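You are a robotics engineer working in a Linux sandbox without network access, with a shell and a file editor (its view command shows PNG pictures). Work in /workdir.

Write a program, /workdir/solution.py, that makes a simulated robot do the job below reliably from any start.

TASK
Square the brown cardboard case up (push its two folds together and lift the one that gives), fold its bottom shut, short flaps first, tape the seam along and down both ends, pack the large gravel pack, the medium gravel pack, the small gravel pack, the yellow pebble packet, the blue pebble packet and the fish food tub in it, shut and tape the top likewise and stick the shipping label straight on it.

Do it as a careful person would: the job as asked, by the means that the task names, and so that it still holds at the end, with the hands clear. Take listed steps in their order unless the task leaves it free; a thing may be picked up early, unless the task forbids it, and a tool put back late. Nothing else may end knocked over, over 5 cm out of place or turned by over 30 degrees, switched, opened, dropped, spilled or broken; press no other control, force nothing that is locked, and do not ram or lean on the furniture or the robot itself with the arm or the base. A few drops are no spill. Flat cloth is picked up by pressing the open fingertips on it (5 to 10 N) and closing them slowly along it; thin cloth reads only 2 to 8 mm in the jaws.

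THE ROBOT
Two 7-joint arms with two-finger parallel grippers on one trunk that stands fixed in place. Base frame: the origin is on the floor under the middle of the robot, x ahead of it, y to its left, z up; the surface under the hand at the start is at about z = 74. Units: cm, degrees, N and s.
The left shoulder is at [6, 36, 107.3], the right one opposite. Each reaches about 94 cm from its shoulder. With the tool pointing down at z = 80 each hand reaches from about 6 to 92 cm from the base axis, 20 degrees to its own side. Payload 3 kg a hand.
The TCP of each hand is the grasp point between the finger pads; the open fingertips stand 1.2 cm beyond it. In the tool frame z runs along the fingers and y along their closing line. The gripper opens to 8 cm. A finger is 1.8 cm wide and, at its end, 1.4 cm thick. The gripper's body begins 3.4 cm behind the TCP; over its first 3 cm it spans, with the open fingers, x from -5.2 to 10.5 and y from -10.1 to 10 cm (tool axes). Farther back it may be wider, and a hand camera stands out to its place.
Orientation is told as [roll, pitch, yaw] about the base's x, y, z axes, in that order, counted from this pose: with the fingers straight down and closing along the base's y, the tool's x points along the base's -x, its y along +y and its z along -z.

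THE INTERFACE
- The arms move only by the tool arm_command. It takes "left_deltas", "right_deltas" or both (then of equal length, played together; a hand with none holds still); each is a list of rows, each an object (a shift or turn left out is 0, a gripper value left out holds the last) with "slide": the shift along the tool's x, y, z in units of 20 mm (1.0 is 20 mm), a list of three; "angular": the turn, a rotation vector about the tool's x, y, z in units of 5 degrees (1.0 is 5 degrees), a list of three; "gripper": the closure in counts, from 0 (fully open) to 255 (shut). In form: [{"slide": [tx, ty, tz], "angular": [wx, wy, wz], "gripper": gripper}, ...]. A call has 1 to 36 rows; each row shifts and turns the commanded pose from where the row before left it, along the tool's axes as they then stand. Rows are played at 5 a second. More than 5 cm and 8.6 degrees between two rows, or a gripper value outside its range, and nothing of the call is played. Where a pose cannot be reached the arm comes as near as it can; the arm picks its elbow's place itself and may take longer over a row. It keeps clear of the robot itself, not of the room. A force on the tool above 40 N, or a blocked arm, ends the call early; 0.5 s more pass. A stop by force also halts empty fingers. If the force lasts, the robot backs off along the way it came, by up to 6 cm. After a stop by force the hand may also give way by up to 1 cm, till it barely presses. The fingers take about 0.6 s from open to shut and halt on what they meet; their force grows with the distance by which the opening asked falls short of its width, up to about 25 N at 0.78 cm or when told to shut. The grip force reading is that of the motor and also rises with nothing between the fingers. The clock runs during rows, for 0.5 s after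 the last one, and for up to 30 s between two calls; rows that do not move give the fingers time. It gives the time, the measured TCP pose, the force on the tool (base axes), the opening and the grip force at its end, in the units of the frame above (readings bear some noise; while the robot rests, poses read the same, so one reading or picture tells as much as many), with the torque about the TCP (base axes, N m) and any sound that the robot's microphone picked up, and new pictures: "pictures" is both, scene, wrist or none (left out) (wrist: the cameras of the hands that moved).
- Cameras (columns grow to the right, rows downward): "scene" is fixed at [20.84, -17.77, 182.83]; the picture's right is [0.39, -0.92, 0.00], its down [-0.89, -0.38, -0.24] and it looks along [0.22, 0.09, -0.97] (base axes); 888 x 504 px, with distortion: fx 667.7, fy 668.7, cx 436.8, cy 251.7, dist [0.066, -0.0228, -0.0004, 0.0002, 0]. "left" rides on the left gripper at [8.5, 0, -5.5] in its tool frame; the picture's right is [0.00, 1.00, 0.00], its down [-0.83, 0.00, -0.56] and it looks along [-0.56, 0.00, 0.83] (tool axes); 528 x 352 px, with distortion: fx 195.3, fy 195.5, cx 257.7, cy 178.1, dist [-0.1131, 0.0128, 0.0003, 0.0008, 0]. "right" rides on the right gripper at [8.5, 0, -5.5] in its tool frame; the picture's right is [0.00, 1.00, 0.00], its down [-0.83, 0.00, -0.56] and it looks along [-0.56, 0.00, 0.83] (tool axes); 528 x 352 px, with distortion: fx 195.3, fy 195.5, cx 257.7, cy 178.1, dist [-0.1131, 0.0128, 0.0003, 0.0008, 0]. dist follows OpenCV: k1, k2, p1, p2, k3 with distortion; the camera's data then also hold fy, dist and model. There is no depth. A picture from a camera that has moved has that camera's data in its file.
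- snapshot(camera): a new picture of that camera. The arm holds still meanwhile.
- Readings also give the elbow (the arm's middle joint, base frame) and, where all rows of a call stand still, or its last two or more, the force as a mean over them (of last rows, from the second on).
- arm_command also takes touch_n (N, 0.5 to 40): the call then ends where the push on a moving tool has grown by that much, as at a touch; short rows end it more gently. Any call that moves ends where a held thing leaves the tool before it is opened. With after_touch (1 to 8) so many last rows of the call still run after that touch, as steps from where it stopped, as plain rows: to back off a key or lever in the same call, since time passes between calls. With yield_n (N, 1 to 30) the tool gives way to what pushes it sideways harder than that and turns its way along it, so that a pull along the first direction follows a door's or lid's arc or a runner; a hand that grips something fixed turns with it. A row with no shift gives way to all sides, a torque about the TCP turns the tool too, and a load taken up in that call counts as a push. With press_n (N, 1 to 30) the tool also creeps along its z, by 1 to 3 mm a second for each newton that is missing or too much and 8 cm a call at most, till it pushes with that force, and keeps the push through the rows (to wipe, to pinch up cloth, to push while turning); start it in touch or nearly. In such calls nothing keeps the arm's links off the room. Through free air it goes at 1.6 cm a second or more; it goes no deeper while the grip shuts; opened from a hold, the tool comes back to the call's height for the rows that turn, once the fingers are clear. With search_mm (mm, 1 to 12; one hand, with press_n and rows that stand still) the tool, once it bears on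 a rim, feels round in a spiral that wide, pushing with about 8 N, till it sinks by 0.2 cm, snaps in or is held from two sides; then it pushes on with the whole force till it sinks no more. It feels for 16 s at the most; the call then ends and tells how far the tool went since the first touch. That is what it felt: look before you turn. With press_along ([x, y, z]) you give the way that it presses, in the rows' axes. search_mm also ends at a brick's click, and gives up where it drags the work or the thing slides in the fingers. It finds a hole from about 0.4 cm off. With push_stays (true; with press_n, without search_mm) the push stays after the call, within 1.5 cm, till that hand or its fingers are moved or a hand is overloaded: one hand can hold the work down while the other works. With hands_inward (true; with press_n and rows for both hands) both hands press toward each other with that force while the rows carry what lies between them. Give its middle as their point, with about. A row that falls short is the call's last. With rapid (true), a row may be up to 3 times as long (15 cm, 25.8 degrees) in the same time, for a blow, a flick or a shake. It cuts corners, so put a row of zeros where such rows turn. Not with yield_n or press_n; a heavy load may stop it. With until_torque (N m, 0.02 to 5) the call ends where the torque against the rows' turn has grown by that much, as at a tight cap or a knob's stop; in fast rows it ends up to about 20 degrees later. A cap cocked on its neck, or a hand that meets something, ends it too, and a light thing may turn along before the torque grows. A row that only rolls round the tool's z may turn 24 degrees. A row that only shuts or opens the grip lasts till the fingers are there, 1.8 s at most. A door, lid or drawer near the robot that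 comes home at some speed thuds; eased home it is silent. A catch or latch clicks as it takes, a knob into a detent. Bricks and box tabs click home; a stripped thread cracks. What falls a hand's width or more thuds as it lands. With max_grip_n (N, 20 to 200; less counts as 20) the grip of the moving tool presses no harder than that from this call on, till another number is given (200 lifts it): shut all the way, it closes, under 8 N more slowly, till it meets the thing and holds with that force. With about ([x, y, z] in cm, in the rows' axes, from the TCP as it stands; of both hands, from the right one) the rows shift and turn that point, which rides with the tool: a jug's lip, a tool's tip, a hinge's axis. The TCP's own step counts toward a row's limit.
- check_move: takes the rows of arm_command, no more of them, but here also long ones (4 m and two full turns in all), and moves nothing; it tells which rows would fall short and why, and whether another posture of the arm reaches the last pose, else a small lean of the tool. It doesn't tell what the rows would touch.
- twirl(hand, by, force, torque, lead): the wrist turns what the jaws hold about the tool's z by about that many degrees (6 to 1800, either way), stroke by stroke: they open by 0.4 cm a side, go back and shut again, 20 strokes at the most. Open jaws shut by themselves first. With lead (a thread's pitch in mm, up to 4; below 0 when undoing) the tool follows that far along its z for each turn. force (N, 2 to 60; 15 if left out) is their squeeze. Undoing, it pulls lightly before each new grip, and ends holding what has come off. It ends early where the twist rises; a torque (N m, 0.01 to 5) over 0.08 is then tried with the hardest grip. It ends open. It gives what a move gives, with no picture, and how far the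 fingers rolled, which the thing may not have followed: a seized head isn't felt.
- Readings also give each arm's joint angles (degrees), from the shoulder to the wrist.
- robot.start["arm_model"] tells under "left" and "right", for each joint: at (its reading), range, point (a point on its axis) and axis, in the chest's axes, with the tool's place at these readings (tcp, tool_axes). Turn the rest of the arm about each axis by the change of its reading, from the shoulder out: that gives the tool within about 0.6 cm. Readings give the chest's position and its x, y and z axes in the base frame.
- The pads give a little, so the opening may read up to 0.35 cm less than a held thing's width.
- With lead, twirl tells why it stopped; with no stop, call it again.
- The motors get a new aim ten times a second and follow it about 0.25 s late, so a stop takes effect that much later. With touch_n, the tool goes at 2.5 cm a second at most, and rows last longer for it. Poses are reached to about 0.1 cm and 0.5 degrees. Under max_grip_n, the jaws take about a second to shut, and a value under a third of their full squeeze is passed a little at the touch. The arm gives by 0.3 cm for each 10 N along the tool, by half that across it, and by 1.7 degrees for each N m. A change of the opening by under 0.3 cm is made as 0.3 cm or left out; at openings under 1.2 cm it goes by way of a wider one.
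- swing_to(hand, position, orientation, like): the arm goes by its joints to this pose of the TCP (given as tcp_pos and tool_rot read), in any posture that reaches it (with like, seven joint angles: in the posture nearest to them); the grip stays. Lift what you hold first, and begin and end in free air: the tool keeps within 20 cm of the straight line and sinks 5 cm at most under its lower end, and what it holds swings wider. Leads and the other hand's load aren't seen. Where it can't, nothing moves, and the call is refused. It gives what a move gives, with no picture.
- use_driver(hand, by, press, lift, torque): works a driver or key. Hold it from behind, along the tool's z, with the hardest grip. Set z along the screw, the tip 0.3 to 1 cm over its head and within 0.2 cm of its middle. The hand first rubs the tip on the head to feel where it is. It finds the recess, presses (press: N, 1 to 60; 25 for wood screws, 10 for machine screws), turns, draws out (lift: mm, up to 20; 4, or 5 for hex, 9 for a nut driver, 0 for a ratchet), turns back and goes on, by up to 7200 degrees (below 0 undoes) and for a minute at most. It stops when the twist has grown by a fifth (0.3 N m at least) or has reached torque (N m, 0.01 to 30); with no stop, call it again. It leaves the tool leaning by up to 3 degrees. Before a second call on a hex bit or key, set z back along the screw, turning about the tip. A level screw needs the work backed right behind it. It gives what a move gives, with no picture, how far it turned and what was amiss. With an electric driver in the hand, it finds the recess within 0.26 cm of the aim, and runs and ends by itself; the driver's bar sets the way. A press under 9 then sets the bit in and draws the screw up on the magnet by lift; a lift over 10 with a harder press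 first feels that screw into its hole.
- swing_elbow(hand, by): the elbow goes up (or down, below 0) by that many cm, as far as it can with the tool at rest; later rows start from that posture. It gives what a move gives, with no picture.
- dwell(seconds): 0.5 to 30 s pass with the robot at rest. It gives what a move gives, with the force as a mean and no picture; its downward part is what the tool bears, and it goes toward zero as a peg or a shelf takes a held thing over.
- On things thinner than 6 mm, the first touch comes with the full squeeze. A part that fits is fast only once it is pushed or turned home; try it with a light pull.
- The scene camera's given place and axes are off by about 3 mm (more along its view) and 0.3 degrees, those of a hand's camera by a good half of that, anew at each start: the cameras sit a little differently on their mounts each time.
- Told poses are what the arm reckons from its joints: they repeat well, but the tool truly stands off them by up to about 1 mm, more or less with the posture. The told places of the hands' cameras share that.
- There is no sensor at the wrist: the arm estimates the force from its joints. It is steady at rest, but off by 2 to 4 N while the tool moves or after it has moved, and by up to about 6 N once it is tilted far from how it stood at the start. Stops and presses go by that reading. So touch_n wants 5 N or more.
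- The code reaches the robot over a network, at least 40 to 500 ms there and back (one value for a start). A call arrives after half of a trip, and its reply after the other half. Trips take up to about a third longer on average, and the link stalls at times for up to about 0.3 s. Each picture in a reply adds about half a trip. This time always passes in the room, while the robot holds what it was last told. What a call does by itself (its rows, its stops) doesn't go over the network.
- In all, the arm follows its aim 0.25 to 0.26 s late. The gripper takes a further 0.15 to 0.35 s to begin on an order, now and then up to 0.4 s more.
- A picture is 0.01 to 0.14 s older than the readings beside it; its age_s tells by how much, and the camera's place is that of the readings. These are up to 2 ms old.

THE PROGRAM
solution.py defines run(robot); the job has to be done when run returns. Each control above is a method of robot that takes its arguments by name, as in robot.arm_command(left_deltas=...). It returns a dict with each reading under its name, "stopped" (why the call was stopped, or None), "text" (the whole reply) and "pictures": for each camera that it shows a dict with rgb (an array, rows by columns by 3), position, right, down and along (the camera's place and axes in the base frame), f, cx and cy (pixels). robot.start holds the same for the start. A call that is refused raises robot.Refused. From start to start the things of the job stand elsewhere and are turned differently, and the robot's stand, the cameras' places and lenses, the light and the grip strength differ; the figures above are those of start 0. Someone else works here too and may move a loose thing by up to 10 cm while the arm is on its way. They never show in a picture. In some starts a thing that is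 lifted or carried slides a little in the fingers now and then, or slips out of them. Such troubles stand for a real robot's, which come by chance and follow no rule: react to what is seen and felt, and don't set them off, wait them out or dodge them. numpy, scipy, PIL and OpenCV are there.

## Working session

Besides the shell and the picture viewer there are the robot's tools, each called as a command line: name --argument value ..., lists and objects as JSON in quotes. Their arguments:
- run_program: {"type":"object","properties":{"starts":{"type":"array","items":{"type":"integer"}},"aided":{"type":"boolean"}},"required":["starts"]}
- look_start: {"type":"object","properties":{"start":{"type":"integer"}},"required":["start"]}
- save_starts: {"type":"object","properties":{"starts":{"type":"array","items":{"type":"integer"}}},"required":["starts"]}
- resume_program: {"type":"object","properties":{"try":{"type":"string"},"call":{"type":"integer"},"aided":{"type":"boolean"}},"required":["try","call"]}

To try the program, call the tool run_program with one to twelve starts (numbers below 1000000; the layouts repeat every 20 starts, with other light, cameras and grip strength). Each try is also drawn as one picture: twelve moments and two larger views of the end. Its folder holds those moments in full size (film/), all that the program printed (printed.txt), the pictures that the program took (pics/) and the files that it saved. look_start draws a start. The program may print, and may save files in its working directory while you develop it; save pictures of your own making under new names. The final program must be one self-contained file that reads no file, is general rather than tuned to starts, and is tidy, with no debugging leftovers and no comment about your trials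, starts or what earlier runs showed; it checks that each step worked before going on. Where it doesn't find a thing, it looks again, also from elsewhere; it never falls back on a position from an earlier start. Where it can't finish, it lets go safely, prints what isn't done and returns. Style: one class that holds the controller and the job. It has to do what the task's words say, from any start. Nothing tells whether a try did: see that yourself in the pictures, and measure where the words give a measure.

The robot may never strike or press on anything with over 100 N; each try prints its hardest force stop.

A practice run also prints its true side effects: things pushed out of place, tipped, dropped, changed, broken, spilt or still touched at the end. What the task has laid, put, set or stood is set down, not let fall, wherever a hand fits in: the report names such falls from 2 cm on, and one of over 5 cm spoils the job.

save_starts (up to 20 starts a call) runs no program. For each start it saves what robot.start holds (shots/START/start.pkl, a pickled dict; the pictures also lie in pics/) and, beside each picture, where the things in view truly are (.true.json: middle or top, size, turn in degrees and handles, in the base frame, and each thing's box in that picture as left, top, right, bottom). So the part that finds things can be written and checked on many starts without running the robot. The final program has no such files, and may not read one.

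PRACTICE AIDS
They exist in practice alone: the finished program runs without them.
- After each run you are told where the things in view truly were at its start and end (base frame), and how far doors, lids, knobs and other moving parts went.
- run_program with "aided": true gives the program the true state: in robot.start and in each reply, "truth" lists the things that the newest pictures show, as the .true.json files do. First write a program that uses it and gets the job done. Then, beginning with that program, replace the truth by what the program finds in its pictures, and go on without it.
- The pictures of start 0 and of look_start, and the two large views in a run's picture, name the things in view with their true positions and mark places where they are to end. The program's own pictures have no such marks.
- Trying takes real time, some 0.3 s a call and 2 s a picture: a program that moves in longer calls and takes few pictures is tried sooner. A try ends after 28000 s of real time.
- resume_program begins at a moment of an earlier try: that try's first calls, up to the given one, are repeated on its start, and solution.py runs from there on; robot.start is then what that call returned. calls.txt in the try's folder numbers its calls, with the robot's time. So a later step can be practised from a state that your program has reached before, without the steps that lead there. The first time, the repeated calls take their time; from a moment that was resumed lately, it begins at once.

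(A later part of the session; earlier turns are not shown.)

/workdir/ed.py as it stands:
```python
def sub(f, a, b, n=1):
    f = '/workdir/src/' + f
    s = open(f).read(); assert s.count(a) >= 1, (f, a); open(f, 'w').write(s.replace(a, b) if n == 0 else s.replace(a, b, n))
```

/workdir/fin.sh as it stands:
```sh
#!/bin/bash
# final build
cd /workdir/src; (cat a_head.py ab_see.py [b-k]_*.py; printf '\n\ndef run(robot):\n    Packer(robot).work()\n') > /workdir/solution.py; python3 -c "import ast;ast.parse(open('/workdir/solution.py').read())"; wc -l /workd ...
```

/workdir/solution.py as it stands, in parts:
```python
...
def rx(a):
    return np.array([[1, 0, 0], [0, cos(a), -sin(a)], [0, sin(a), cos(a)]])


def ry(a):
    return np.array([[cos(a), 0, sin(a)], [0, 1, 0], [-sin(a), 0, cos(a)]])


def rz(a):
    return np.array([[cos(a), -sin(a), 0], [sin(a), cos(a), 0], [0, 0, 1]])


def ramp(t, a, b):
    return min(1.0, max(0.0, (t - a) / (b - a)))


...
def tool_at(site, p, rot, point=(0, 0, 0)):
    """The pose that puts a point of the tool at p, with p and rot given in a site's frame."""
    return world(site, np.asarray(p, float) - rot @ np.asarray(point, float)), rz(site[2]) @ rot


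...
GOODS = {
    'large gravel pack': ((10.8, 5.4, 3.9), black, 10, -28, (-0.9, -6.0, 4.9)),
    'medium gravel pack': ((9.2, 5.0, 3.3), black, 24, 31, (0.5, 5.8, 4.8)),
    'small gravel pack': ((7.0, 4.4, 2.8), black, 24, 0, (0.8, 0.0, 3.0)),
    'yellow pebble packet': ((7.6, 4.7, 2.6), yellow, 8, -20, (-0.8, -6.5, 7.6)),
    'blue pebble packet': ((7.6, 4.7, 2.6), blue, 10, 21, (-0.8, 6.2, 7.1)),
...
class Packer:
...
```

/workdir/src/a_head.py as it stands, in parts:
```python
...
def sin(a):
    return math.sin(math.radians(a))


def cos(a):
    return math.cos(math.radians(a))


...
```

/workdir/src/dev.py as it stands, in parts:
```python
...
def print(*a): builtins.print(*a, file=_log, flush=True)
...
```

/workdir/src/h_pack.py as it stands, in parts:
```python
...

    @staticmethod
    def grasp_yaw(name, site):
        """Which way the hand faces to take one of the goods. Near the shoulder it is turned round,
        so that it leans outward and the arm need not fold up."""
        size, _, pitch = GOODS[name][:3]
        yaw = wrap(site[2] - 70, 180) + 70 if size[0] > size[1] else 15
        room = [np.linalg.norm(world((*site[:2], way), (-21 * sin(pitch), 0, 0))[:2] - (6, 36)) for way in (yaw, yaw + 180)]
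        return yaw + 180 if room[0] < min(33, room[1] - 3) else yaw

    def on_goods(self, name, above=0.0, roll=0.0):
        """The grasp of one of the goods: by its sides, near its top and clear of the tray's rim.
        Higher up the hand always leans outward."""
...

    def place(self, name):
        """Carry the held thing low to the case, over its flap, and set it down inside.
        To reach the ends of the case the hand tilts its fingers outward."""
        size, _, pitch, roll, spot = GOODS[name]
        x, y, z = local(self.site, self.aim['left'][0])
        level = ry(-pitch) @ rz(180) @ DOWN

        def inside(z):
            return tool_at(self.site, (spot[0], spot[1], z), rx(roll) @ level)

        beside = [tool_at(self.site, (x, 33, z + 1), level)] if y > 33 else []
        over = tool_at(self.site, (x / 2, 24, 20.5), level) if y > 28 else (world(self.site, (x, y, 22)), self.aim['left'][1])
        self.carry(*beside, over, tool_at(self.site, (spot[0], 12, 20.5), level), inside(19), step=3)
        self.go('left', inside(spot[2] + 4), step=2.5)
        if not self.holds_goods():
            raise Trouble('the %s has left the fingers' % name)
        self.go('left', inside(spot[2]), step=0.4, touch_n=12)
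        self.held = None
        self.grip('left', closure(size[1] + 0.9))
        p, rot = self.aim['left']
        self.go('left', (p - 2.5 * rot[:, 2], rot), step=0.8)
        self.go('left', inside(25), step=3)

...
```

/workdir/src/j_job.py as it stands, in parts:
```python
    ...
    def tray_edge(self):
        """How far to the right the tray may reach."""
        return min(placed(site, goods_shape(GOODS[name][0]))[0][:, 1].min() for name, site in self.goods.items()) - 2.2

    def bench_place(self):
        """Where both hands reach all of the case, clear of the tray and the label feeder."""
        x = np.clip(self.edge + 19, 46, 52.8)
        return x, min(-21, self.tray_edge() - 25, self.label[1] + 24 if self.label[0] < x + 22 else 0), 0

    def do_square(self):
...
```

```bash
cd /workdir; cat runs/138*/log.txt | cut -c1-900
```

```text
(48.8, -31.6, 0) large (0.1 -0.0 0.2) a0 (0.2 -0.0 0.1) a0 (0.2 -0.0 0.1) a0 (0.2 -0.0 0.1) a0 (45 72 23 61 -29 23 -106)
(48.8, -31.6, 0) medium (0.1 0.0 0.0) a0 (0.1 -0.0 0.1) a0 (0.3 -0.1 0.3) a1 (0.1 0.0 0.1) a0 (61 84 11 24 -46 90 -115)
(48.8, -31.6, 0) small (0.2 0.0 0.1) a0 (0.2 -0.0 0.1) a0 (0.2 -0.1 0.1) a0 (0.2 0.0 0.0) a0 (54 68 11 58 -42 48 -95)
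(48.8, -31.6, 0) yellow (0.1 0.1 0.2) a0 (0.2 -0.0 0.1) a1 (0.1 0.0 0.2) a0 (0.2 0.0 0.2) a0 (49 71 21 52 -24 39 -110)
(48.8, -31.6, 0) blue (0.1 -0.0 0.0) a0 (0.1 0.0 0.2) a0 (0.1 0.0 0.2) a0 (0.1 0.0 0.1) a0 (53 68 15 49 -33 80 -110)
(48.8, -31.6, 0) tub (0.2 0.0 0.1) a1 (0.2 0.0 0.1) a0 (0.2 0.0 -0.0) a0 (0.2 0.0 0.0) a0 (50 67 16 56 -34 54 -104)
rise:515 L(49.4 -31.4 109.6) F(0 2 -2) R(29.9 -62.0 116.1) F(0 0 0)  c35 TROUBLE the left hand fell short of its aim
    q (57 57 12 30 -24 87 -117) (-15 -42 -25 140 -17 80 -30) []
(48.8, -34, 0) large (-0.1 0.1 -0.2) a0 (-0.1 0.1 -0.1) a0 (-0.1 0.2 -0.1) a0 (-0.1 0.1 -0.2) a0 (48 77 23 49 -27 28 -108)
main:1665 L(49.1 -27.7 84.9) F(1 0 -1) R(30.0 -62.0 116.1) F(0 0 1)  c43 TROUBLE the left hand fell short of its aim
    q (64 78 1 27 -35 90 -117) (-15 -42 -25 140 -17 80 -30) []
main:1665 L(49.0 -27.5 84.0) F(1 0 0) R(30.0 -62.0 116.1) F(0 0 0)  c44 TROUBLE the left hand fell short of its aim
    q (64 78 1 28 -35 89 -117) (-15 -42 -25 140 -17 80 -30) []
main:1665 L(49.0 -27.6 89.1) F(0 0 0) R(29.9 -62.0 116.1) F(0 0 0)  c45 TROUBLE the left hand fell short of its aim
    q (65 76 1 26 -35 94 -119) (-15 -42 -25 140 -17 80 -30) []
(48.8, -34, 0) medium (-0.2 0.7 -0.0) a3 ! (-0.2 0.5 2.1) a3 ! (-0.3 0.7 5.2) a3 ! (-0.2 0.6 -9.9) a2 (64 78 1 28 -35 89 -117)
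(48.8, -34, 0) small (0.1 0.1 -0.2) a0 (0.0 0.1 -0.0) a0 (0.0 0.2 -0.1) a0 (0.0 0.1 -0.1) a0 (59 75 6 46 -34 52 -100)
(48.8, -34, 0) yellow (-0.1 0.2 -0.1) a0 (0.0 0.1 -0.1) a0 (-0.0 0.4 -0.2) a0 (0.0 0.1 -0.2) a0 (57 85 16 24 -15 50 -116)
main:1665 L(47.8 -27.1 96.8) F(0 1 0) R(30.0 -62.0 116.1) F(1 0 1)  c57 TROUBLE the left hand fell short of its aim
    q (62 67 0 26 -19 99 -121) (-15 -42 -25 140 -17 80 -30) []
(48.8, -34, 0) blue (-0.0 0.5 -0.1) a1 (0.0 0.4 0.1) a1 (-0.0 0.3 -0.0) a1 ! (-0.2 0.7 -2.2) a1 (61 76 1 33 -20 84 -116)
(48.8, -34, 0) tub (-0.0 0.0 0.0) a0 (0.1 0.1 0.1) a0 (0.0 0.1 0.0) a0 (-0.0 0.1 0.0) a0 (58 73 6 42 -22 59 -110)
rise:515 L(49.2 -33.8 101.6) F(1 0 -2) R(30.0 -62.0 116.1) F(1 -1 1)  c62 TROUBLE the left hand fell short of its aim
    q (60 64 5 28 -18 81 -116) (-15 -42 -25 140 -17 80 -30) []
(52.8, -32, 0) large (0.1 0.1 -0.2) a0 (0.1 0.1 -0.1) a0 (0.1 0.1 -0.1) a0 (0.1 0.1 -0.3) a0 (46 80 25 45 -26 30 -114)
main:1665 L(53.2 -25.5 85.8) F(2 -1 0) R(30.0 -62.0 116.1) F(1 -1 0)  c70 TROUBLE the left hand fell short of its aim
    q (59 79 8 24 -42 90 -120) (-15 -42 -25 140 -17 80 -30) []
main:1665 L(53.1 -25.5 84.8) F(1 0 1) R(30.0 -62.0 116.1) F(1 -1 0)  c71 TROUBLE the left hand fell short of its aim
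    q (60 79 7 25 -42 90 -119) (-15 -42 -25 140 -17 80 -30) []
main:1665 L(53.0 -25.5 90.5) F(0 -2 2) R(30.0 -62.0 116.1) F(1 -1 0)  c72 TROUBLE the left hand fell short of its aim
    q (62 74 0 28 -35 92 -122) (-15 -42 -25 140 -17 80 -30) []
(52.8, -32, 0) medium (0.0 0.8 0.1) a3 ! (-0.1 0.7 3.0) a3 ! (-0.2 0.7 6.0) a2 ! (-0.3 0.7 -8.5) a2 (60 79 7 25 -42 90 -119)
(52.8, -32, 0) small (0.1 0.0 0.0) a0 (0.0 0.0 0.1) a0 (0.0 -0.1 0.0) a0 (0.0 0.0 -0.1) a0 (56 77 6 42 -34 52 -105)
main:1665 L(51.9 -38.3 85.6) F(2 1 -2) R(30.0 -62.0 116.1) F(-1 -1 0)  c79 TROUBLE the left hand fell short of its aim
    q (53 81 18 27 -16 53 -119) (-15 -42 -25 140 -17 80 -30) []
(52.8, -32, 0) yellow (-0.0 0.0 0.0) a0 (-0.1 0.2 -0.0) a0 ! (-0.1 0.2 4.0) a0 (-0.1 0.3 -1.0) a0 (53 81 18 27 -16 53 -119)
main:1665 L(51.9 -25.2 92.2) F(1 0 0) R(30.0 -62.0 116.1) F(-2 0 0)  c81 TROUBLE the left hand fell short of its aim
    q (55 66 10 36 -27 90 -119) (-15 -42 -25 140 -17 80 -30) []
main:1665 L(51.7 -25.4 87.5) F(0 0 -1) R(30.0 -62.0 116.1) F(-1 0 0)  c82 TROUBLE the left hand fell short of its aim
    q (57 74 4 28 -22 91 -121) (-15 -42 -25 140 -17 80 -30) []
main:1665 L(51.8 -25.4 83.8) F(0 1 0) R(29.9 -62.0 116.1) F(-1 0 0)  c83 TROUBLE the left hand fell short of its aim
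    q (58 79 0 24 -19 90 -122) (-15 -42 -25 140 -17 80 -30) []
main:1665 L(51.8 -25.4 90.5) F(1 0 0) R(30.0 -62.0 116.1) F(-1 1 1)  c84 TROUBLE the left hand fell short of its aim
    q (59 73 -2 25 -18 94 -123) (-15 -42 -25 140 -17 80 -30) []
(52.8, -32, 0) blue ! (-0.1 0.6 -0.8) a1 ! (-0.3 0.4 2.4) a0 ! (-0.2 0.4 2.7) a1 ! (-0.2 0.4 -8.5) a1 (58 79 0 24 -19 90 -122)
(52.8, -32, 0) tub (-0.0 -0.0 0.0) a0 (0.0 -0.0 0.1) a0 (0.0 -0.1 -0.0) a0 (-0.1 0.0 0.0) a0 (56 77 5 35 -20 61 -115)
{'at': [29.27, -2.18, 4.94, 131.67, 0.24, 50.47, 34.08], 'range': [[-164.0, 164.0], [-99.0, 99.0], [-164.0, 164.0], [6.0, 174.0], [-164.0, 164.0], [-33.0, 179.0], [-209.0, 119.0]], 'point': [[6.0, 36.0, 0.0], [6.0, 36.0, 0.0], [4.95, 36.59, 31.58], [11.77, 31.95, 31.89], [40.65, 12.4, 13.83], [40.65, 12.4, 13.83], [47.94, 7.47, 3.13]], 'axis': [[0.0, 0.0, -1.0], [0.4889, 0.8723, 0.0], [0.0332, -0.0186, -0.9993], [0.5621, 0.827, 0.0033], [-0.6393, 0.432, 0.6361], [0.5599, 0.8285, 0.0], [-0.0004, 0.0002, 1.0]], 'slides': [False, False, False, False, False, False, False], 'tcp': [47.95, 7.46, -6.87], 'tool_axes': [[-1.0, -0.0005, -0.0004], [-0.0005, 1.0, -0.0002], [0.0004, -0.0002, -1.0]]}
confirm 
```

```bash
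cd /workdir; grep -h "^survey" runs/*/log.txt /dev/null -H | sed -E 's/runs\/([0-9]+)_start([0-9]+)\/log.txt:survey edge ([0-9.]+).*bench \(([^)]*)\)/\1 \2 \3 \4/' | awk '$1>=105 {k=$2%20; a[k]=$0} END {for (k=0;k<20;k++) print k, a[k]}' > tmp/benches.txt
python3 - <<'EOF'
import numpy as np
from scipy.spatial.transform import Rotation as R
def dist(x,y,pitch,roll,spot):
    z=R.from_euler('x',roll,degrees=True).apply([np.sin(np.radians(pitch)),0,-np.cos(np.radians(pitch))])
    d=np.array([x+spot[0],y+spot[1],74+spot[2]])-20.7*z-(6,36,107.3); a=d@z
    return np.hypot(a,np.linalg.norm(d-a*z)-8.8)
for l in open('/workdir/tmp/benches.txt'):
    t=l.split()
    if len(t)<6: print(l.strip()); continue
    x,y=float(t[4]),float(t[5])
    print(t[0],'edge',t[3],x,y,'med %.1f (r26 %.1f) yel %.1f blue %.1f'%(dist(x,y,24,31,(0.5,5.8,4.8)),dist(x,y,24,26,(0.5,5.8,4.8)),dist(x,y,8,-20,(-.8,-6.5,7.6)),dist(x,y,10,21,(-.8,6.2,7.1))))
for s in ((48.8,-31.6),(48.8,-34),(52.8,-32),(46,-32),(46,-33)):
    x,y=s; print(s,'med %.1f (r26 %.1f, top %.1f) yel %.1f blue %.1f (top %.1f)'%(dist(x,y,24,31,(0.5,5.8,4.8)),dist(x,y,24,26,(0.5,5.8,4.8)),dist(x,y,24,31,(0.5,5.8,25)),dist(x,y,8,-20,(-.8,-6.5,7.6)),dist(x,y,10,21,(-.8,6.2,7.1)),dist(x,y,10,21,(-.8,6.2,25))))
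EOF
grep -n "def roll" -A48 src/d_square.py src/f_flaps.py | cut -d- -f3- | head -70
```

```text
0 edge 29.0 48.0 -31.2 med 71.1 (r26 69.6) yel 69.4 blue 69.6
1 edge 24.2 46.0 -25.5 med 65.2 (r26 63.7) yel 63.5 blue 63.7
2 edge 34.0 52.8 -21.2 med 64.7 (r26 63.4) yel 63.7 blue 63.7
3 edge 29.0 48.0 -26.2 med 66.7 (r26 65.2) yel 65.1 blue 65.3
4
5 edge 39.0 52.8 -24.5 med 67.5 (r26 66.1) yel 66.3 blue 66.4
6 edge 43.8 52.8 -21.0 med 64.5 (r26 63.2) yel 63.6 blue 63.5
7
8 edge 43.8 52.8 -21.0 med 64.5 (r26 63.2) yel 63.6 blue 63.5
9
10 edge 29.0 48.0 -21.0 med 62.1 (r26 60.7) yel 60.8 blue 60.8
11
12 edge 24.0 46.0 -21.3 med 61.5 (r26 60.0) yel 60.0 blue 60.0
13
14 edge 24.2 46.0 -21.0 med 61.2 (r26 59.8) yel 59.7 blue 59.8
15 edge 23.8 46.0 -31.0 med 70.1 (r26 68.6) yel 68.2 blue 68.5
16 edge 34.0 52.8 -21.3 med 64.8 (r26 63.4) yel 63.8 blue 63.8
17 edge 24.0 46.0 -21.0 med 61.2 (r26 59.8) yel 59.7 blue 59.8
18 edge 30.8 49.8 -21.3 med 63.3 (r26 61.9) yel 62.1 blue 62.1
19 edge 31.0 50.0 -21.1 med 63.2 (r26 61.8) yel 62.0 blue 62.0
(48.8, -31.6) med 71.8 (r26 70.3, top 71.7) yel 70.1 blue 70.3 (top 71.2)
(48.8, -34) med 74.0 (r26 72.5, top 73.9) yel 72.2 blue 72.4 (top 73.3)
(52.8, -32) med 73.9 (r26 72.5, top 73.8) yel 72.5 blue 72.7 (top 73.5)
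(46, -32) med 71.0 (r26 69.5, top 71.0) yel 69.1 blue 69.4 (top 70.3)
(46, -33) med 71.9 (r26 70.4, top 71.9) yel 70.0 blue 70.3 (top 71.2)
src/d_square.py:89:    def roll(self, start, low, goal, high, spot, slant=55, tilt=45):
        """Pinch the case between both hands by its end walls and give it a quarter turn about
        its length, top away from the robot. low and high are the heights of the walls' middle
        before and after, and spot is where the fingers bear, (x, z) from that middle."""
        def hands(site, height, turned, gap):
            middle = vec(0, 0, height) + ry(turned) @ vec(spot[0], 0, spot[1])
            return [tool_at(site, middle + vec(0, s * (HALF_LENGTH + gap), 0),
                            ry(turned - tilt) @ rx(-s * slant) @ DOWN, (0, -1.3 * s, TIP)) for _, s in SIDES]

        self.both(hands(start, low + 14, 0, 5), hands(start, low + 2, 0, 2.5), hands(start, low, 0, 1.2), grip=SHUT)
        if not self.both(hands(start, low, 0, -1.5), touch_n=6, step=0.2):
            raise Trouble('the ends of the case were not felt')
        (left, _), (right, _) = hands(start, low, 0, 0)
        gap = (np.linalg.norm(self.aim['left'][0] - self.aim['right'][0]) - np.linalg.norm(left - right)) / 2 - 0.6
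        self.both(hands(start, low, 0, gap), step=0.2)
        aloft = 16.8
        self.both(hands(start, low + 2, 0, gap), hands(start, aloft, 0, gap), hands(goal, aloft, 0, gap), step=1.5, turn=4)
        self.both(*[hands(goal, aloft, a, gap) for a in range(6, 91, 6)])
        self.both(hands(goal, high + 0.7, 90, gap), step=1.5)
        self.both(hands(goal, high - 0.2, 90, gap), step=0.3)
        self.both(hands(goal, high, 90, 0.7), step=0.3)
        self.both(hands(goal, high + 2, 90, 2), hands(goal, high + 16, 90, 6), step=3)
```

```bash
cd /workdir; cat > tmp/e1.py <<'EOF'
from ed import sub
sub('j_job.py', """        return x, min(-21, self.tray_edge() - 25, self.label[1] + 24 if self.label[0] < x + 22 else 0), 0
""", """        y = min(-21, self.tray_edge() - 25, self.label[1] + 24 if self.label[0] < x + 22 else 0)
        return max(46, x - 4 * ramp(-y, 27, 30)), y, 0
""")
sub('h_pack.py', """    def place(self, name):
        \"\"\"Carry the held thing low to the case, over its flap, and set it down inside.
        To reach the ends of the case the hand tilts its fingers outward.\"\"\"
""", """    @staticmethod
    def overreaches(pose):
        \"\"\"Whether this pose of the left hand takes its wrist too far from the shoulder.\"\"\"
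        p, rot = pose
        way = rot.T @ (p - (6, 36, 107.3)) - (0, 0, 20.7)
        return math.hypot(way[2], math.hypot(*way[:2]) - 8.8) > 71.2

    def place(self, name):
        \"\"\"Carry the held thing low to the case, over its flap, and set it down inside.
        To reach the ends of the case the hand tilts its fingers outward, as far as the arm's length allows.\"\"\"
""")
sub('h_pack.py', """        beside = [tool_at(self.site, (x, 33, z + 1), level)] if y > 33 else []
""", """        while roll > 15 and self.overreaches(inside(spot[2])):
            roll -= 1
        beside = [tool_at(self.site, (x, 33, z + 1), level)] if y > 33 else []
""")
EOF
python3 -c "exec(open('tmp/e1.py').read())"; ./fin.sh; cp solution.py backup/sol_139.py; diff backup/sol_137.py solution.py; grep -n "def ramp" -A3 solution.py; grep -n "^TABLE" solution.py
python3 - <<'EOF'
import importlib.util, numpy as np
s=importlib.util.spec_from_file_location('s','/workdir/solution.py'); m=importlib.util.module_from_spec(s); s.loader.exec_module(m)
for site in ((46,-31,0),(46,-32.5,0),(48.8,-32.1,0),(52.8,-24,0)):
    out=[]
    for n,(size,_,pitch,roll,spot) in m.GOODS.items():
        level=m.ry(-pitch)@m.rz(180)@m.DOWN
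        while roll>15 and m.Packer.overreaches(m.tool_at(site,spot,m.rx(roll)@level)): roll-=1
        out.append(roll)
    print(site,out)
EOF
```

```text
1500 /workdir/solution.py
1005,1006c1005,1006
<     def return_gun(self, height):
<         """Lay the tape gun back. The hand comes down from this height on an arc about the gun's nose, which may hang low."""
---
>     def return_gun(self):
>         """Lay the tape gun back. The hand comes down on an arc about the gun's nose, which may hang low."""
1012,1014c1012,1013
<         angles = [angle for angle in (70, 50, 40, 30, 20, 10, 4) if 27.6 * sin(angle) <= height]
<         self.go('right', lowered(angles[0]), step=2, turn=5)
<         self.go('right', *map(lowered, angles[1:]), step=0.8, persist=True)
---
>         self.go('right', lowered(70), step=2, turn=5)
>         self.go('right', *[lowered(angle) for angle in (50, 40, 30, 20, 10, 4)], step=0.8, persist=True)
1095c1094
<         self.go('right', roller(-end - 3, -5, 20), roller(-22, max(1, 14.5 - top), 5), step=1)
---
>         self.go('right', roller(-end - 3, -5, 20), roller(-17, 3, 45), roller(-17, 8, 55), step=1)
1108c1107
<             self.return_gun(18)
---
>             self.return_gun()
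1129c1128
<             self.return_gun(28)
---
>             self.return_gun()
1248a1248,1254
>     @staticmethod
>     def overreaches(pose):
>         """Whether this pose of the left hand takes its wrist too far from the shoulder."""
>         p, rot = pose
>         way = rot.T @ (p - (6, 36, 107.3)) - (0, 0, 20.7)
>         return math.hypot(way[2], math.hypot(*way[:2]) - 8.8) > 71.2
> 
1251c1257
<         To reach the ends of the case the hand tilts its fingers outward."""
---
>         To reach the ends of the case the hand tilts its fingers outward, as far as the arm's length allows."""
1258a1265,1266
>         while roll > 15 and self.overreaches(inside(spot[2])):
>             roll -= 1
1395c1403,1404
<         return x, min(-21, self.tray_edge() - 25, self.label[1] + 24 if self.label[0] < x + 22 else 0), 0
---
>         y = min(-21, self.tray_edge() - 25, self.label[1] + 24 if self.label[0] < x + 22 else 0)
>         return max(46, x - 4 * ramp(-y, 27, 30)), y, 0
63:def ramp(t, a, b):
64-    return min(1.0, max(0.0, (t - a) / (b - a)))
65-
66-
16:TABLE = 74.0
(46, -31, 0) [-28, 31, 0, -20, 21, 0]
(46, -32.5, 0) [-28, 30, 0, -20, 21, 0]
(48.8, -32.1, 0) [-28, 27, 0, -20, 21, 0]
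(52.8, -24, 0) [-28, 31, 0, -20, 21, 0]
```

run_program --starts '[320,324,325,326,327,328,329,331,333,335,336,338]'

```text
start 320: the program ran to its end; ended at 1238 s after 529 calls; force stops 0; side effects: none; picture: runs/139_start320/film.png
truly, at the start (base frame, cm): brown cardboard case middle [49.0, -20.0, 74.1], turned -90.0 degrees; large gravel pack middle [37.7, 2.0, 76.3], turned -92.0 degrees; brown cardboard case inside top [44.5, -20.0, 82.3], turned -90.0 degrees; medium gravel pack middle [46.0, 2.0, 76.0], turned -89.0 degrees; small gravel pack middle [54.3, 2.0, 75.8], turned -86.0 degrees; yellow pebble packet middle [37.7, 12.7, 75.7], turned -88.0 degrees; blue pebble packet middle [46.0, 12.7, 75.7], turned -93.0 degrees; fish food tub middle [54.3, 12.7, 76.3], turned -90.0 degrees; shipping label middle [66.5, -55.0, 81.5], turned -90.0 degrees; brown cardboard case back bottom flap middle [40.0, -36.0, 75.0], turned to 0.0 degrees (shut 90.0, open 0.0); brown cardboard case back wall middle [49.0, -36.0, 75.0], turned to 178.0 degrees (shut 90.0, open 0.0); brown cardboard case front bottom flap middle [40.0, -20.0, 74.1], turned to 0.0 degrees (shut 90.0, open 0.0); brown cardboard case left bottom flap middle [40.3, -16.0, 74.8], turned to 0.0 degrees (shut 90.0, open 0.0); brown cardboard case left wall middle [49.0, -16.0, 74.8], turned to 2.0 degrees (shut 90.0, open 0.0); brown cardboard case back top flap middle [58.1, -36.0, 75.0], turned to 0.0 degrees (shut 90.0, open 0.0); brown cardboard case front top flap middle [58.1, -20.0, 74.1], turned to 0.0 degrees (shut 90.0, open 0.0)
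truly, at the end (base frame, cm): brown cardboard case middle [54.1, -31.8, 79.1], turned -89.0 degrees; shipping label middle [41.3, -32.6, 84.3], turned 1.0 degrees; brown cardboard case right top flap middle [46.0, -40.3, 83.8], turned to 89.8 degrees (shut 90.0, open 0.0); brown cardboard case back top flap middle [41.8, -32.5, 84.1], turned to 90.1 degrees (shut 90.0, open 0.0); brown cardboard case right wall middle [46.2, -44.4, 79.1], turned to 88.6 degrees (shut 90.0, open 0.0); brown cardboard case front top flap middle [50.0, -31.9, 84.2], turned to 89.6 degrees (shut 90.0, open 0.0); brown cardboard case back wall middle [37.8, -32.6, 79.1], turned to 91.4 degrees (shut 90.0, open 0.0); brown cardboard case left top flap middle [45.8, -24.1, 83.8], turned to 89.8 degrees (shut 90.0, open 0.0)
truly, parts that move: brown cardboard case back bottom flap turns from 90 (shut) to 0 (open) degrees: 0 at the start, 0 to 90.3 on the way, 90 at the end; brown cardboard case back wall turns from 90 (shut) to 0 (open) degrees: 178 at the start, 46.4 to 178 on the way, 91.4 at the end; brown cardboard case front bottom flap turns from 90 (shut) to 0 (open) degrees: 0 at the start, 0 to 90.4 on the way, 90 at the end; brown cardboard case left bottom flap turns from 90 (shut) to 0 (open) degrees: 0 at the start, 0 to 148 on the way, 89.7 at the end; brown cardboard case left wall turns from 90 (shut) to 0 (open) degrees: 2 at the start, 2 to 133.6 on the way, 88.6 at the end; brown cardboard case back top flap turns from 90 (shut) to 0 (open) degrees: 0 at the start, -98.6 to 90.2 on the way, 90.1 at the end; brown cardboard case front top flap turns from 90 (shut) to 0 (open) degrees: 0 at the start, -102.5 to 90 on the way, 89.6 at the end; brown cardboard case left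 top flap turns from 90 (shut) to 0 (open) degrees: 0 at the start, -97.7 to 100.6 on the way, 89.8 at the end
Tape: 0.0 cm of the seam are bare, and it runs 7.0 and 6.8 cm down the ends.
Tape: 0.0 cm of the seam are bare, and it runs 7.0 and 7.0 cm down the ends.
Label: it lies 1 degrees off the line of the seam.
The case is packed, taped and labelled.

start 324: the program ran to its end; ended at 1046 s after 537 calls; force stops 0; side effects: none; picture: runs/139_start324/film.png
truly, at the start (base frame, cm): brown cardboard case middle [51.3, -9.9, 74.1], turned -77.0 degrees; large gravel pack middle [41.8, 13.5, 76.3], turned -95.0 degrees; brown cardboard case inside top [46.9, -10.9, 82.3], turned -77.0 degrees; medium gravel pack middle [50.0, 13.1, 76.0], turned -92.0 degrees; small gravel pack middle [58.3, 12.7, 75.8], turned -89.0 degrees; yellow pebble packet middle [42.3, 24.2, 75.7], turned -91.0 degrees; blue pebble packet middle [50.6, 23.8, 75.7], turned -96.0 degrees; fish food tub middle [58.9, 23.3, 76.3], turned -93.0 degrees; shipping label middle [72.0, -44.7, 81.5], turned -89.0 degrees; brown cardboard case back wall middle [54.8, -25.5, 75.0], turned to 178.0 degrees (shut 90.0, open 0.0); order tray middle [50.3, 17.6, 74.6], turned -93.0 degrees; brown cardboard case back top flap middle [63.6, -23.6, 75.0], turned to 0.0 degrees (shut 90.0, open 0.0); brown cardboard case back bottom flap middle [46.0, -27.5, 75.0], turned to 0.0 degrees (shut 90.0, open 0.0); brown cardboard case left wall middle [50.4, -6.0, 74.8], turned to 2.0 degrees (shut 90.0, open 0.0); brown cardboard case front top flap middle [60.1, -8.0, 74.1], turned to 0.0 degrees (shut 90.0, open 0.0); brown cardboard case front bottom flap middle [42.5, -11.9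, 74.1], turned to 0.0 degrees (shut 90.0, open 0.0)
truly, at the end (base frame, cm): brown cardboard case middle [60.7, -22.2, 79.1], turned -89.0 degrees; shipping label middle [48.0, -23.4, 84.3], turned 2.0 degrees; brown cardboard case right top flap middle [52.7, -30.7, 83.8], turned to 89.9 degrees (shut 90.0, open 0.0); brown cardboard case back top flap middle [48.4, -22.9, 84.1], turned to 90.2 degrees (shut 90.0, open 0.0); brown cardboard case right wall middle [52.9, -34.8, 79.1], turned to 88.7 degrees (shut 90.0, open 0.0); order tray middle [50.3, 17.6, 74.6], turned -93.0 degrees
truly, parts that move: brown cardboard case back wall turns from 90 (shut) to 0 (open) degrees: 178 at the start, 46.3 to 178 on the way, 91.3 at the end; brown cardboard case back top flap turns from 90 (shut) to 0 (open) degrees: 0 at the start, -98.1 to 90.3 on the way, 90.2 at the end; brown cardboard case back bottom flap turns from 90 (shut) to 0 (open) degrees: 0 at the start, 0 to 90.3 on the way, 90 at the end; brown cardboard case left wall turns from 90 (shut) to 0 (open) degrees: 2 at the start, 2 to 133.7 on the way, 88.7 at the end; brown cardboard case front top flap turns from 90 (shut) to 0 (open) degrees: 0 at the start, -97.7 to 90.4 on the way, 89.8 at the end; brown cardboard case front bottom flap turns from 90 (shut) to 0 (open) degrees: 0 at the start, 0 to 90.4 on the way, 90 at the end; brown cardboard case left top flap turns from 90 (shut) to 0 (open) degrees: 0 at the start, -97.7 to 101.1 on the way, 89.9 at the end; brown cardboard case left bottom flap turns from 90 (shut) to 0 (open) degrees: 0 at the start, -0.3 to 148.2 on the way, 89.7 at the end
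Tape: 0.0 cm of the seam are bare, and it runs 7.0 and 6.5 cm down the ends.
Tape: 0.0 cm of the seam are bare, and it runs 7.0 and 7.0 cm down the ends.
Label: it lies 1 degrees off the line of the seam.
The case is packed, taped and labelled.

start 325: the program ran to its end; ended at 1061 s after 532 calls; force stops 0; side effects: none; picture: runs/139_start325/film.png
truly, at the start (base frame, cm): brown cardboard case middle [53.4, -15.6, 74.1], turned -78.0 degrees; large gravel pack middle [45.4, 8.3, 76.3], turned -91.0 degrees; brown cardboard case inside top [49.0, -16.5, 82.3], turned -78.0 degrees; medium gravel pack middle [53.7, 8.4, 76.0], turned -88.0 degrees; small gravel pack middle [62.0, 8.5, 75.8], turned -85.0 degrees; yellow pebble packet middle [45.3, 19.0, 75.7], turned -87.0 degrees; blue pebble packet middle [53.6, 19.1, 75.7], turned -92.0 degrees; fish food tub middle [61.9, 19.2, 76.3], turned -89.0 degrees; shipping label middle [76.5, -50.0, 81.5], turned -90.0 degrees; order tray middle [53.6, 12.9, 74.6], turned -89.0 degrees; brown cardboard case back wall middle [56.6, -31.3, 75.0], turned to 178.0 degrees (shut 90.0, open 0.0); brown cardboard case back bottom flap middle [47.7, -33.1, 75.0], turned to 0.0 degrees (shut 90.0, open 0.0); brown cardboard case left wall middle [52.6, -11.7, 74.8], turned to 2.0 degrees (shut 90.0, open 0.0); brown cardboard case front bottom flap middle [44.5, -17.4, 74.1], turned to 0.0 degrees (shut 90.0, open 0.0); brown cardboard case back top flap middle [65.4, -29.5, 75.0], turned to 0.0 degrees (shut 90.0, open 0.0); brown cardboard case left bottom flap middle [44.0, -13.4, 74.8], turned to 0.0 degrees (shut 90.0, open 0.0)
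truly, at the end (base frame, cm): brown cardboard case middle [60.6, -24.8, 79.1], turned -91.0 degrees; shipping label middle [47.9, -25.1, 84.3], turned -3.0 degrees; brown cardboard case right top flap middle [52.1, -33.0, 83.8], turned to 89.9 degrees (shut 90.0, open 0.0); brown cardboard case back top flap middle [48.3, -25.1, 84.1], turned to 90.2 degrees (shut 90.0, open 0.0); brown cardboard case right wall middle [52.1, -37.1, 79.1], turned to 88.0 degrees (shut 90.0, open 0.0); brown cardboard case back wall middle [44.3, -25.0, 79.1], turned to 92.0 degrees (shut 90.0, open 0.0)
truly, parts that move: brown cardboard case back wall turns from 90 (shut) to 0 (open) degrees: 178 at the start, 46.3 to 178 on the way, 92 at the end; brown cardboard case back bottom flap turns from 90 (shut) to 0 (open) degrees: 0 at the start, 0 to 90.3 on the way, 90 at the end; brown cardboard case left wall turns from 90 (shut) to 0 (open) degrees: 2 at the start, 2 to 133.7 on the way, 88 at the end; brown cardboard case front bottom flap turns from 90 (shut) to 0 (open) degrees: 0 at the start, 0 to 90.3 on the way, 90 at the end; brown cardboard case back top flap turns from 90 (shut) to 0 (open) degrees: 0 at the start, -100 to 90.3 on the way, 90.2 at the end; brown cardboard case left bottom flap turns from 90 (shut) to 0 (open) degrees: 0 at the start, 0 to 148.9 on the way, 89.7 at the end; brown cardboard case front top flap turns from 90 (shut) to 0 (open) degrees: 0 at the start, -96.9 to 90.4 on the way, 89.5 at the end; brown cardboard case left top flap turns from 90 (shut) to 0 (open) degrees: 0 at the start, -97.4 to 100.9 on the way, 89.9 at the end
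Tape: 0.0 cm of the seam are bare, and it runs 7.0 and 6.2 cm down the ends.
Tape: 0.0 cm of the seam are bare, and it runs 7.0 and 7.0 cm down the ends.
Label: it lies 0 degrees off the line of the seam.
The case is packed, taped and labelled.

start 326: the program ran to its end; ended at 1146 s after 534 calls; force stops 0; side effects: none; picture: runs/139_start326/film.png
truly, at the start (base frame, cm): brown cardboard case middle [64.0, -10.0, 74.1], turned -90.0 degrees; large gravel pack middle [63.3, 14.9, 76.3], turned 2.0 degrees; brown cardboard case inside top [59.5, -10.0, 82.3], turned -90.0 degrees; medium gravel pack middle [62.7, 23.2, 76.0], turned 5.0 degrees; small gravel pack middle [62.0, 31.4, 75.8], turned 8.0 degrees; yellow pebble packet middle [52.6, 14.1, 75.7], turned 6.0 degrees; blue pebble packet middle [52.0, 22.3, 75.7], turned 1.0 degrees; fish food tub middle [51.4, 30.6, 76.3], turned 4.0 degrees; shipping label middle [81.5, -45.0, 81.5], turned -90.0 degrees; brown cardboard case back bottom flap middle [55.0, -26.0, 75.0], turned to 0.0 degrees (shut 90.0, open 0.0); brown cardboard case back wall middle [64.0, -26.0, 75.0], turned to 178.0 degrees (shut 90.0, open 0.0); brown cardboard case front bottom flap middle [55.0, -10.0, 74.1], turned to 0.0 degrees (shut 90.0, open 0.0); order tray middle [58.2, 22.8, 74.6], turned 4.0 degrees; brown cardboard case back top flap middle [73.1, -26.0, 75.0], turned to 0.0 degrees (shut 90.0, open 0.0); brown cardboard case left bottom flap middle [55.3, -6.0, 74.8], turned to 0.0 degrees (shut 90.0, open 0.0); brown cardboard case left wall middle [64.0, -6.0, 74.8], turned to 2.0 degrees (shut 90.0, open 0.0)
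truly, at the end (base frame, cm): brown cardboard case middle [60.8, -22.2, 79.1], turned -89.0 degrees; shipping label middle [48.2, -23.2, 84.3], turned 0.0 degrees; brown cardboard case right top flap middle [52.6, -30.7, 83.8], turned to 89.9 degrees (shut 90.0, open 0.0); brown cardboard case back top flap middle [48.6, -23.0, 84.1], turned to 90.2 degrees (shut 90.0, open 0.0); brown cardboard case right wall middle [52.8, -34.8, 79.1], turned to 87.8 degrees (shut 90.0, open 0.0)
truly, parts that move: brown cardboard case back bottom flap turns from 90 (shut) to 0 (open) degrees: 0 at the start, 0 to 90.3 on the way, 90 at the end; brown cardboard case back wall turns from 90 (shut) to 0 (open) degrees: 178 at the start, 46.1 to 178 on the way, 92.2 at the end; brown cardboard case front bottom flap turns from 90 (shut) to 0 (open) degrees: 0 at the start, 0 to 90.3 on the way, 90 at the end; brown cardboard case back top flap turns from 90 (shut) to 0 (open) degrees: 0 at the start, -98.7 to 90.3 on the way, 90.2 at the end; brown cardboard case left bottom flap turns from 90 (shut) to 0 (open) degrees: 0 at the start, 0 to 146.2 on the way, 89.7 at the end; brown cardboard case left wall turns from 90 (shut) to 0 (open) degrees: 2 at the start, 2 to 133.9 on the way, 87.8 at the end; brown cardboard case front top flap turns from 90 (shut) to 0 (open) degrees: 0 at the start, -100.3 to 90 on the way, 89.4 at the end; brown cardboard case left top flap turns from 90 (shut) to 0 (open) degrees: 0 at the start, -97.9 to 100.7 on the way, 89.9 at the end
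Tape: 0.0 cm of the seam are bare, and it runs 7.0 and 6.2 cm down the ends.
Tape: 0.0 cm of the seam are bare, and it runs 7.0 and 7.0 cm down the ends.
Label: it lies 0 degrees off the line of the seam.
The case is packed, taped and labelled.

start 327: the program ran to its end; ended at 1087 s after 528 calls; force stops 0; side effects: none; picture: runs/139_start327/film.png
truly, at the start (base frame, cm): brown cardboard case middle [42.6, -11.3, 74.1], turned -90.0 degrees; large gravel pack middle [36.5, 12.5, 76.3], turned -91.0 degrees; brown cardboard case inside top [38.1, -11.3, 82.3], turned -90.0 degrees; medium gravel pack middle [44.8, 12.7, 76.0], turned -88.0 degrees; small gravel pack middle [53.1, 12.9, 75.8], turned -85.0 degrees; yellow pebble packet middle [36.2, 23.2, 75.7], turned -86.0 degrees; blue pebble packet middle [44.5, 23.4, 75.7], turned -91.0 degrees; fish food tub middle [52.8, 23.6, 76.3], turned -88.0 degrees; shipping label middle [69.5, -44.8, 81.5], turned -90.0 degrees; teal t-shirt middle [76.1, 32.9, 77.4], its own corners (two of the hem, then the upper outer ends) [[77.3, 29.7, 75.2], [77.9, 32.3, 74.5], [84.7, 38.8, 74.5], [66.2, 30.2, 74.6]], the middle of its top edge [74.4, 37.3, 74.6], 21% lying open; pink washing tub middle [76.0, 32.8, 77.5], turned 0.0 degrees; order tray middle [44.7, 17.2, 74.6], turned -88.0 degrees; brown cardboard case back top flap middle [51.7, -27.2, 75.0], turned to 0.0 degrees (shut 90.0, open 0.0); brown cardboard case back wall middle [42.7, -27.3, 75.0], turned to 178.0 degrees (shut 90.0, open 0.0); label feeder middle [73.0, -44.7, 77.7], turned -90.0 degrees; brown cardboard case front top flap middle [51.6, -11.2, 74.1], turned to 0.0 degrees (shut 90.0, open 0.0)
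truly, at the end (base frame, cm): brown cardboard case middle [55.1, -20.9, 79.1], turned -90.0 degrees; shipping label middle [43.2, -21.1, 84.3], turned 0.0 degrees; brown cardboard case right top flap middle [46.9, -29.4, 83.8], turned to 89.8 degrees (shut 90.0, open 0.0); brown cardboard case right wall middle [47.0, -33.4, 79.1], turned to 88.0 degrees (shut 90.0, open 0.0); brown cardboard case back top flap middle [42.8, -21.6, 84.1], turned to 90.1 degrees (shut 90.0, open 0.0); order tray middle [44.7, 17.2, 74.6], turned -88.0 degrees
truly, parts that move: brown cardboard case back top flap turns from 90 (shut) to 0 (open) degrees: 0 at the start, -99.8 to 90.3 on the way, 90.1 at the end; brown cardboard case back wall turns from 90 (shut) to 0 (open) degrees: 178 at the start, 46.9 to 178 on the way, 92 at the end; brown cardboard case front top flap turns from 90 (shut) to 0 (open) degrees: 0 at the start, -97.9 to 89.9 on the way, 89.8 at the end; brown cardboard case left top flap turns from 90 (shut) to 0 (open) degrees: 0 at the start, -96.7 to 101.8 on the way, 89.8 at the end; brown cardboard case back bottom flap turns from 90 (shut) to 0 (open) degrees: 0 at the start, 0 to 90.4 on the way, 90 at the end; brown cardboard case left wall turns from 90 (shut) to 0 (open) degrees: 2 at the start, 2 to 133.1 on the way, 88 at the end; brown cardboard case left bottom flap turns from 90 (shut) to 0 (open) degrees: 0 at the start, 0 to 149.2 on the way, 89.7 at the end; brown cardboard case front bottom flap turns from 90 (shut) to 0 (open) degrees: 0 at the start, 0 to 90.4 on the way, 90 at the end
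Tape: 0.0 cm of the seam are bare, and it runs 6.8 and 5.8 cm down the ends.
Tape: 0.0 cm of the seam are bare, and it runs 7.0 and 7.0 cm down the ends.
Label: it lies 0 degrees off the line of the seam.
The case is packed, taped and labelled.

start 328: the program ran to its end; ended at 1145 s after 548 calls; force stops 0; side effects: none; picture: runs/139_start328/film.png
truly, at the start (base frame, cm): brown cardboard case middle [64.0, -10.0, 74.1], turned -90.0 degrees; large gravel pack middle [51.2, 24.1, 76.3], turned -96.0 degrees; brown cardboard case inside top [59.5, -10.0, 82.3], turned -90.0 degrees; medium gravel pack middle [59.5, 23.5, 76.0], turned -93.0 degrees; small gravel pack middle [67.8, 23.0, 75.8], turned -90.0 degrees; yellow pebble packet middle [51.9, 34.7, 75.7], turned -92.0 degrees; blue pebble packet middle [60.2, 34.2, 75.7], turned -97.0 degrees; fish food tub middle [68.5, 33.7, 76.3], turned -94.0 degrees; shipping label middle [81.5, -45.0, 81.5], turned -90.0 degrees; brown cardboard case back wall middle [64.0, -26.0, 75.0], turned to 178.0 degrees (shut 90.0, open 0.0); brown cardboard case back bottom flap middle [55.0, -26.0, 75.0], turned to 0.0 degrees (shut 90.0, open 0.0); brown cardboard case back top flap middle [73.1, -26.0, 75.0], turned to 0.0 degrees (shut 90.0, open 0.0); brown cardboard case left wall middle [64.0, -6.0, 74.8], turned to 2.0 degrees (shut 90.0, open 0.0); brown cardboard case front bottom flap middle [55.0, -10.0, 74.1], turned to 0.0 degrees (shut 90.0, open 0.0); brown cardboard case front top flap middle [73.0, -10.0, 74.1], turned to 0.0 degrees (shut 90.0, open 0.0); brown cardboard case left bottom flap middle [55.3, -6.0, 74.8], turned to 0.0 degrees (shut 90.0, open 0.0)
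truly, at the end (base frame, cm): brown cardboard case middle [60.8, -21.6, 79.1], turned -91.0 degrees; shipping label middle [48.2, -22.3, 84.3], turned 0.0 degrees; brown cardboard case right top flap middle [52.5, -29.8, 83.8], turned to 89.9 degrees (shut 90.0, open 0.0); brown cardboard case right wall middle [52.6, -33.9, 79.1], turned to 88.7 degrees (shut 90.0, open 0.0); brown cardboard case back top flap middle [48.6, -21.8, 84.1], turned to 90.2 degrees (shut 90.0, open 0.0)
truly, parts that move: brown cardboard case back wall turns from 90 (shut) to 0 (open) degrees: 178 at the start, 46.2 to 178 on the way, 91.3 at the end; brown cardboard case back bottom flap turns from 90 (shut) to 0 (open) degrees: 0 at the start, 0 to 90.3 on the way, 90 at the end; brown cardboard case back top flap turns from 90 (shut) to 0 (open) degrees: 0 at the start, -101.1 to 90.3 on the way, 90.2 at the end; brown cardboard case left wall turns from 90 (shut) to 0 (open) degrees: 2 at the start, 2 to 133.8 on the way, 88.7 at the end; brown cardboard case front bottom flap turns from 90 (shut) to 0 (open) degrees: 0 at the start, 0 to 90.4 on the way, 90 at the end; brown cardboard case front top flap turns from 90 (shut) to 0 (open) degrees: 0 at the start, -97.1 to 90.2 on the way, 90 at the end; brown cardboard case left bottom flap turns from 90 (shut) to 0 (open) degrees: 0 at the start, 0 to 150.7 on the way, 89.7 at the end; brown cardboard case left top flap turns from 90 (shut) to 0 (open) degrees: 0 at the start, -98.9 to 102.5 on the way, 89.9 at the end
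Tape: 0.0 cm of the seam are bare, and it runs 7.0 and 6.5 cm down the ends.
Trying again, as the fish food tub is no longer where it was.
Tape: 0.0 cm of the seam are bare, and it runs 7.0 and 7.0 cm down the ends.
Label: it lies 1 degrees off the line of the seam.
The case is packed, taped and labelled.

start 329: the program ran to its end; ended at 1289 s after 556 calls; force stops 0; side effects: none; picture: runs/139_start329/film.png
truly, at the start (base frame, cm): brown cardboard case middle [62.6, -9.2, 74.1], turned -89.0 degrees; large gravel pack middle [52.7, 12.0, 76.3], turned -92.0 degrees; brown cardboard case inside top [58.1, -9.3, 82.3], turned -89.0 degrees; medium gravel pack middle [61.0, 12.0, 76.0], turned -89.0 degrees; small gravel pack middle [69.3, 12.0, 75.8], turned -86.0 degrees; yellow pebble packet middle [52.7, 22.7, 75.7], turned -88.0 degrees; blue pebble packet middle [61.0, 22.7, 75.7], turned -93.0 degrees; fish food tub middle [69.3, 22.7, 76.3], turned -90.0 degrees; shipping label middle [81.5, -45.0, 81.5], turned -90.0 degrees; brown cardboard case back wall middle [62.8, -25.2, 75.0], turned to 178.0 degrees (shut 90.0, open 0.0); brown cardboard case back top flap middle [71.8, -25.1, 75.0], turned to 0.0 degrees (shut 90.0, open 0.0); brown cardboard case back bottom flap middle [53.7, -25.3, 75.0], turned to 0.0 degrees (shut 90.0, open 0.0); order tray middle [61.0, 16.5, 74.6], turned -90.0 degrees; brown cardboard case front top flap middle [71.7, -9.2, 74.1], turned to 0.0 degrees (shut 90.0, open 0.0); brown cardboard case left wall middle [62.6, -5.2, 74.8], turned to 2.0 degrees (shut 90.0, open 0.0); brown cardboard case front bottom flap middle [53.6, -9.3, 74.1], turned to 0.0 degrees (shut 90.0, open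 0.0)
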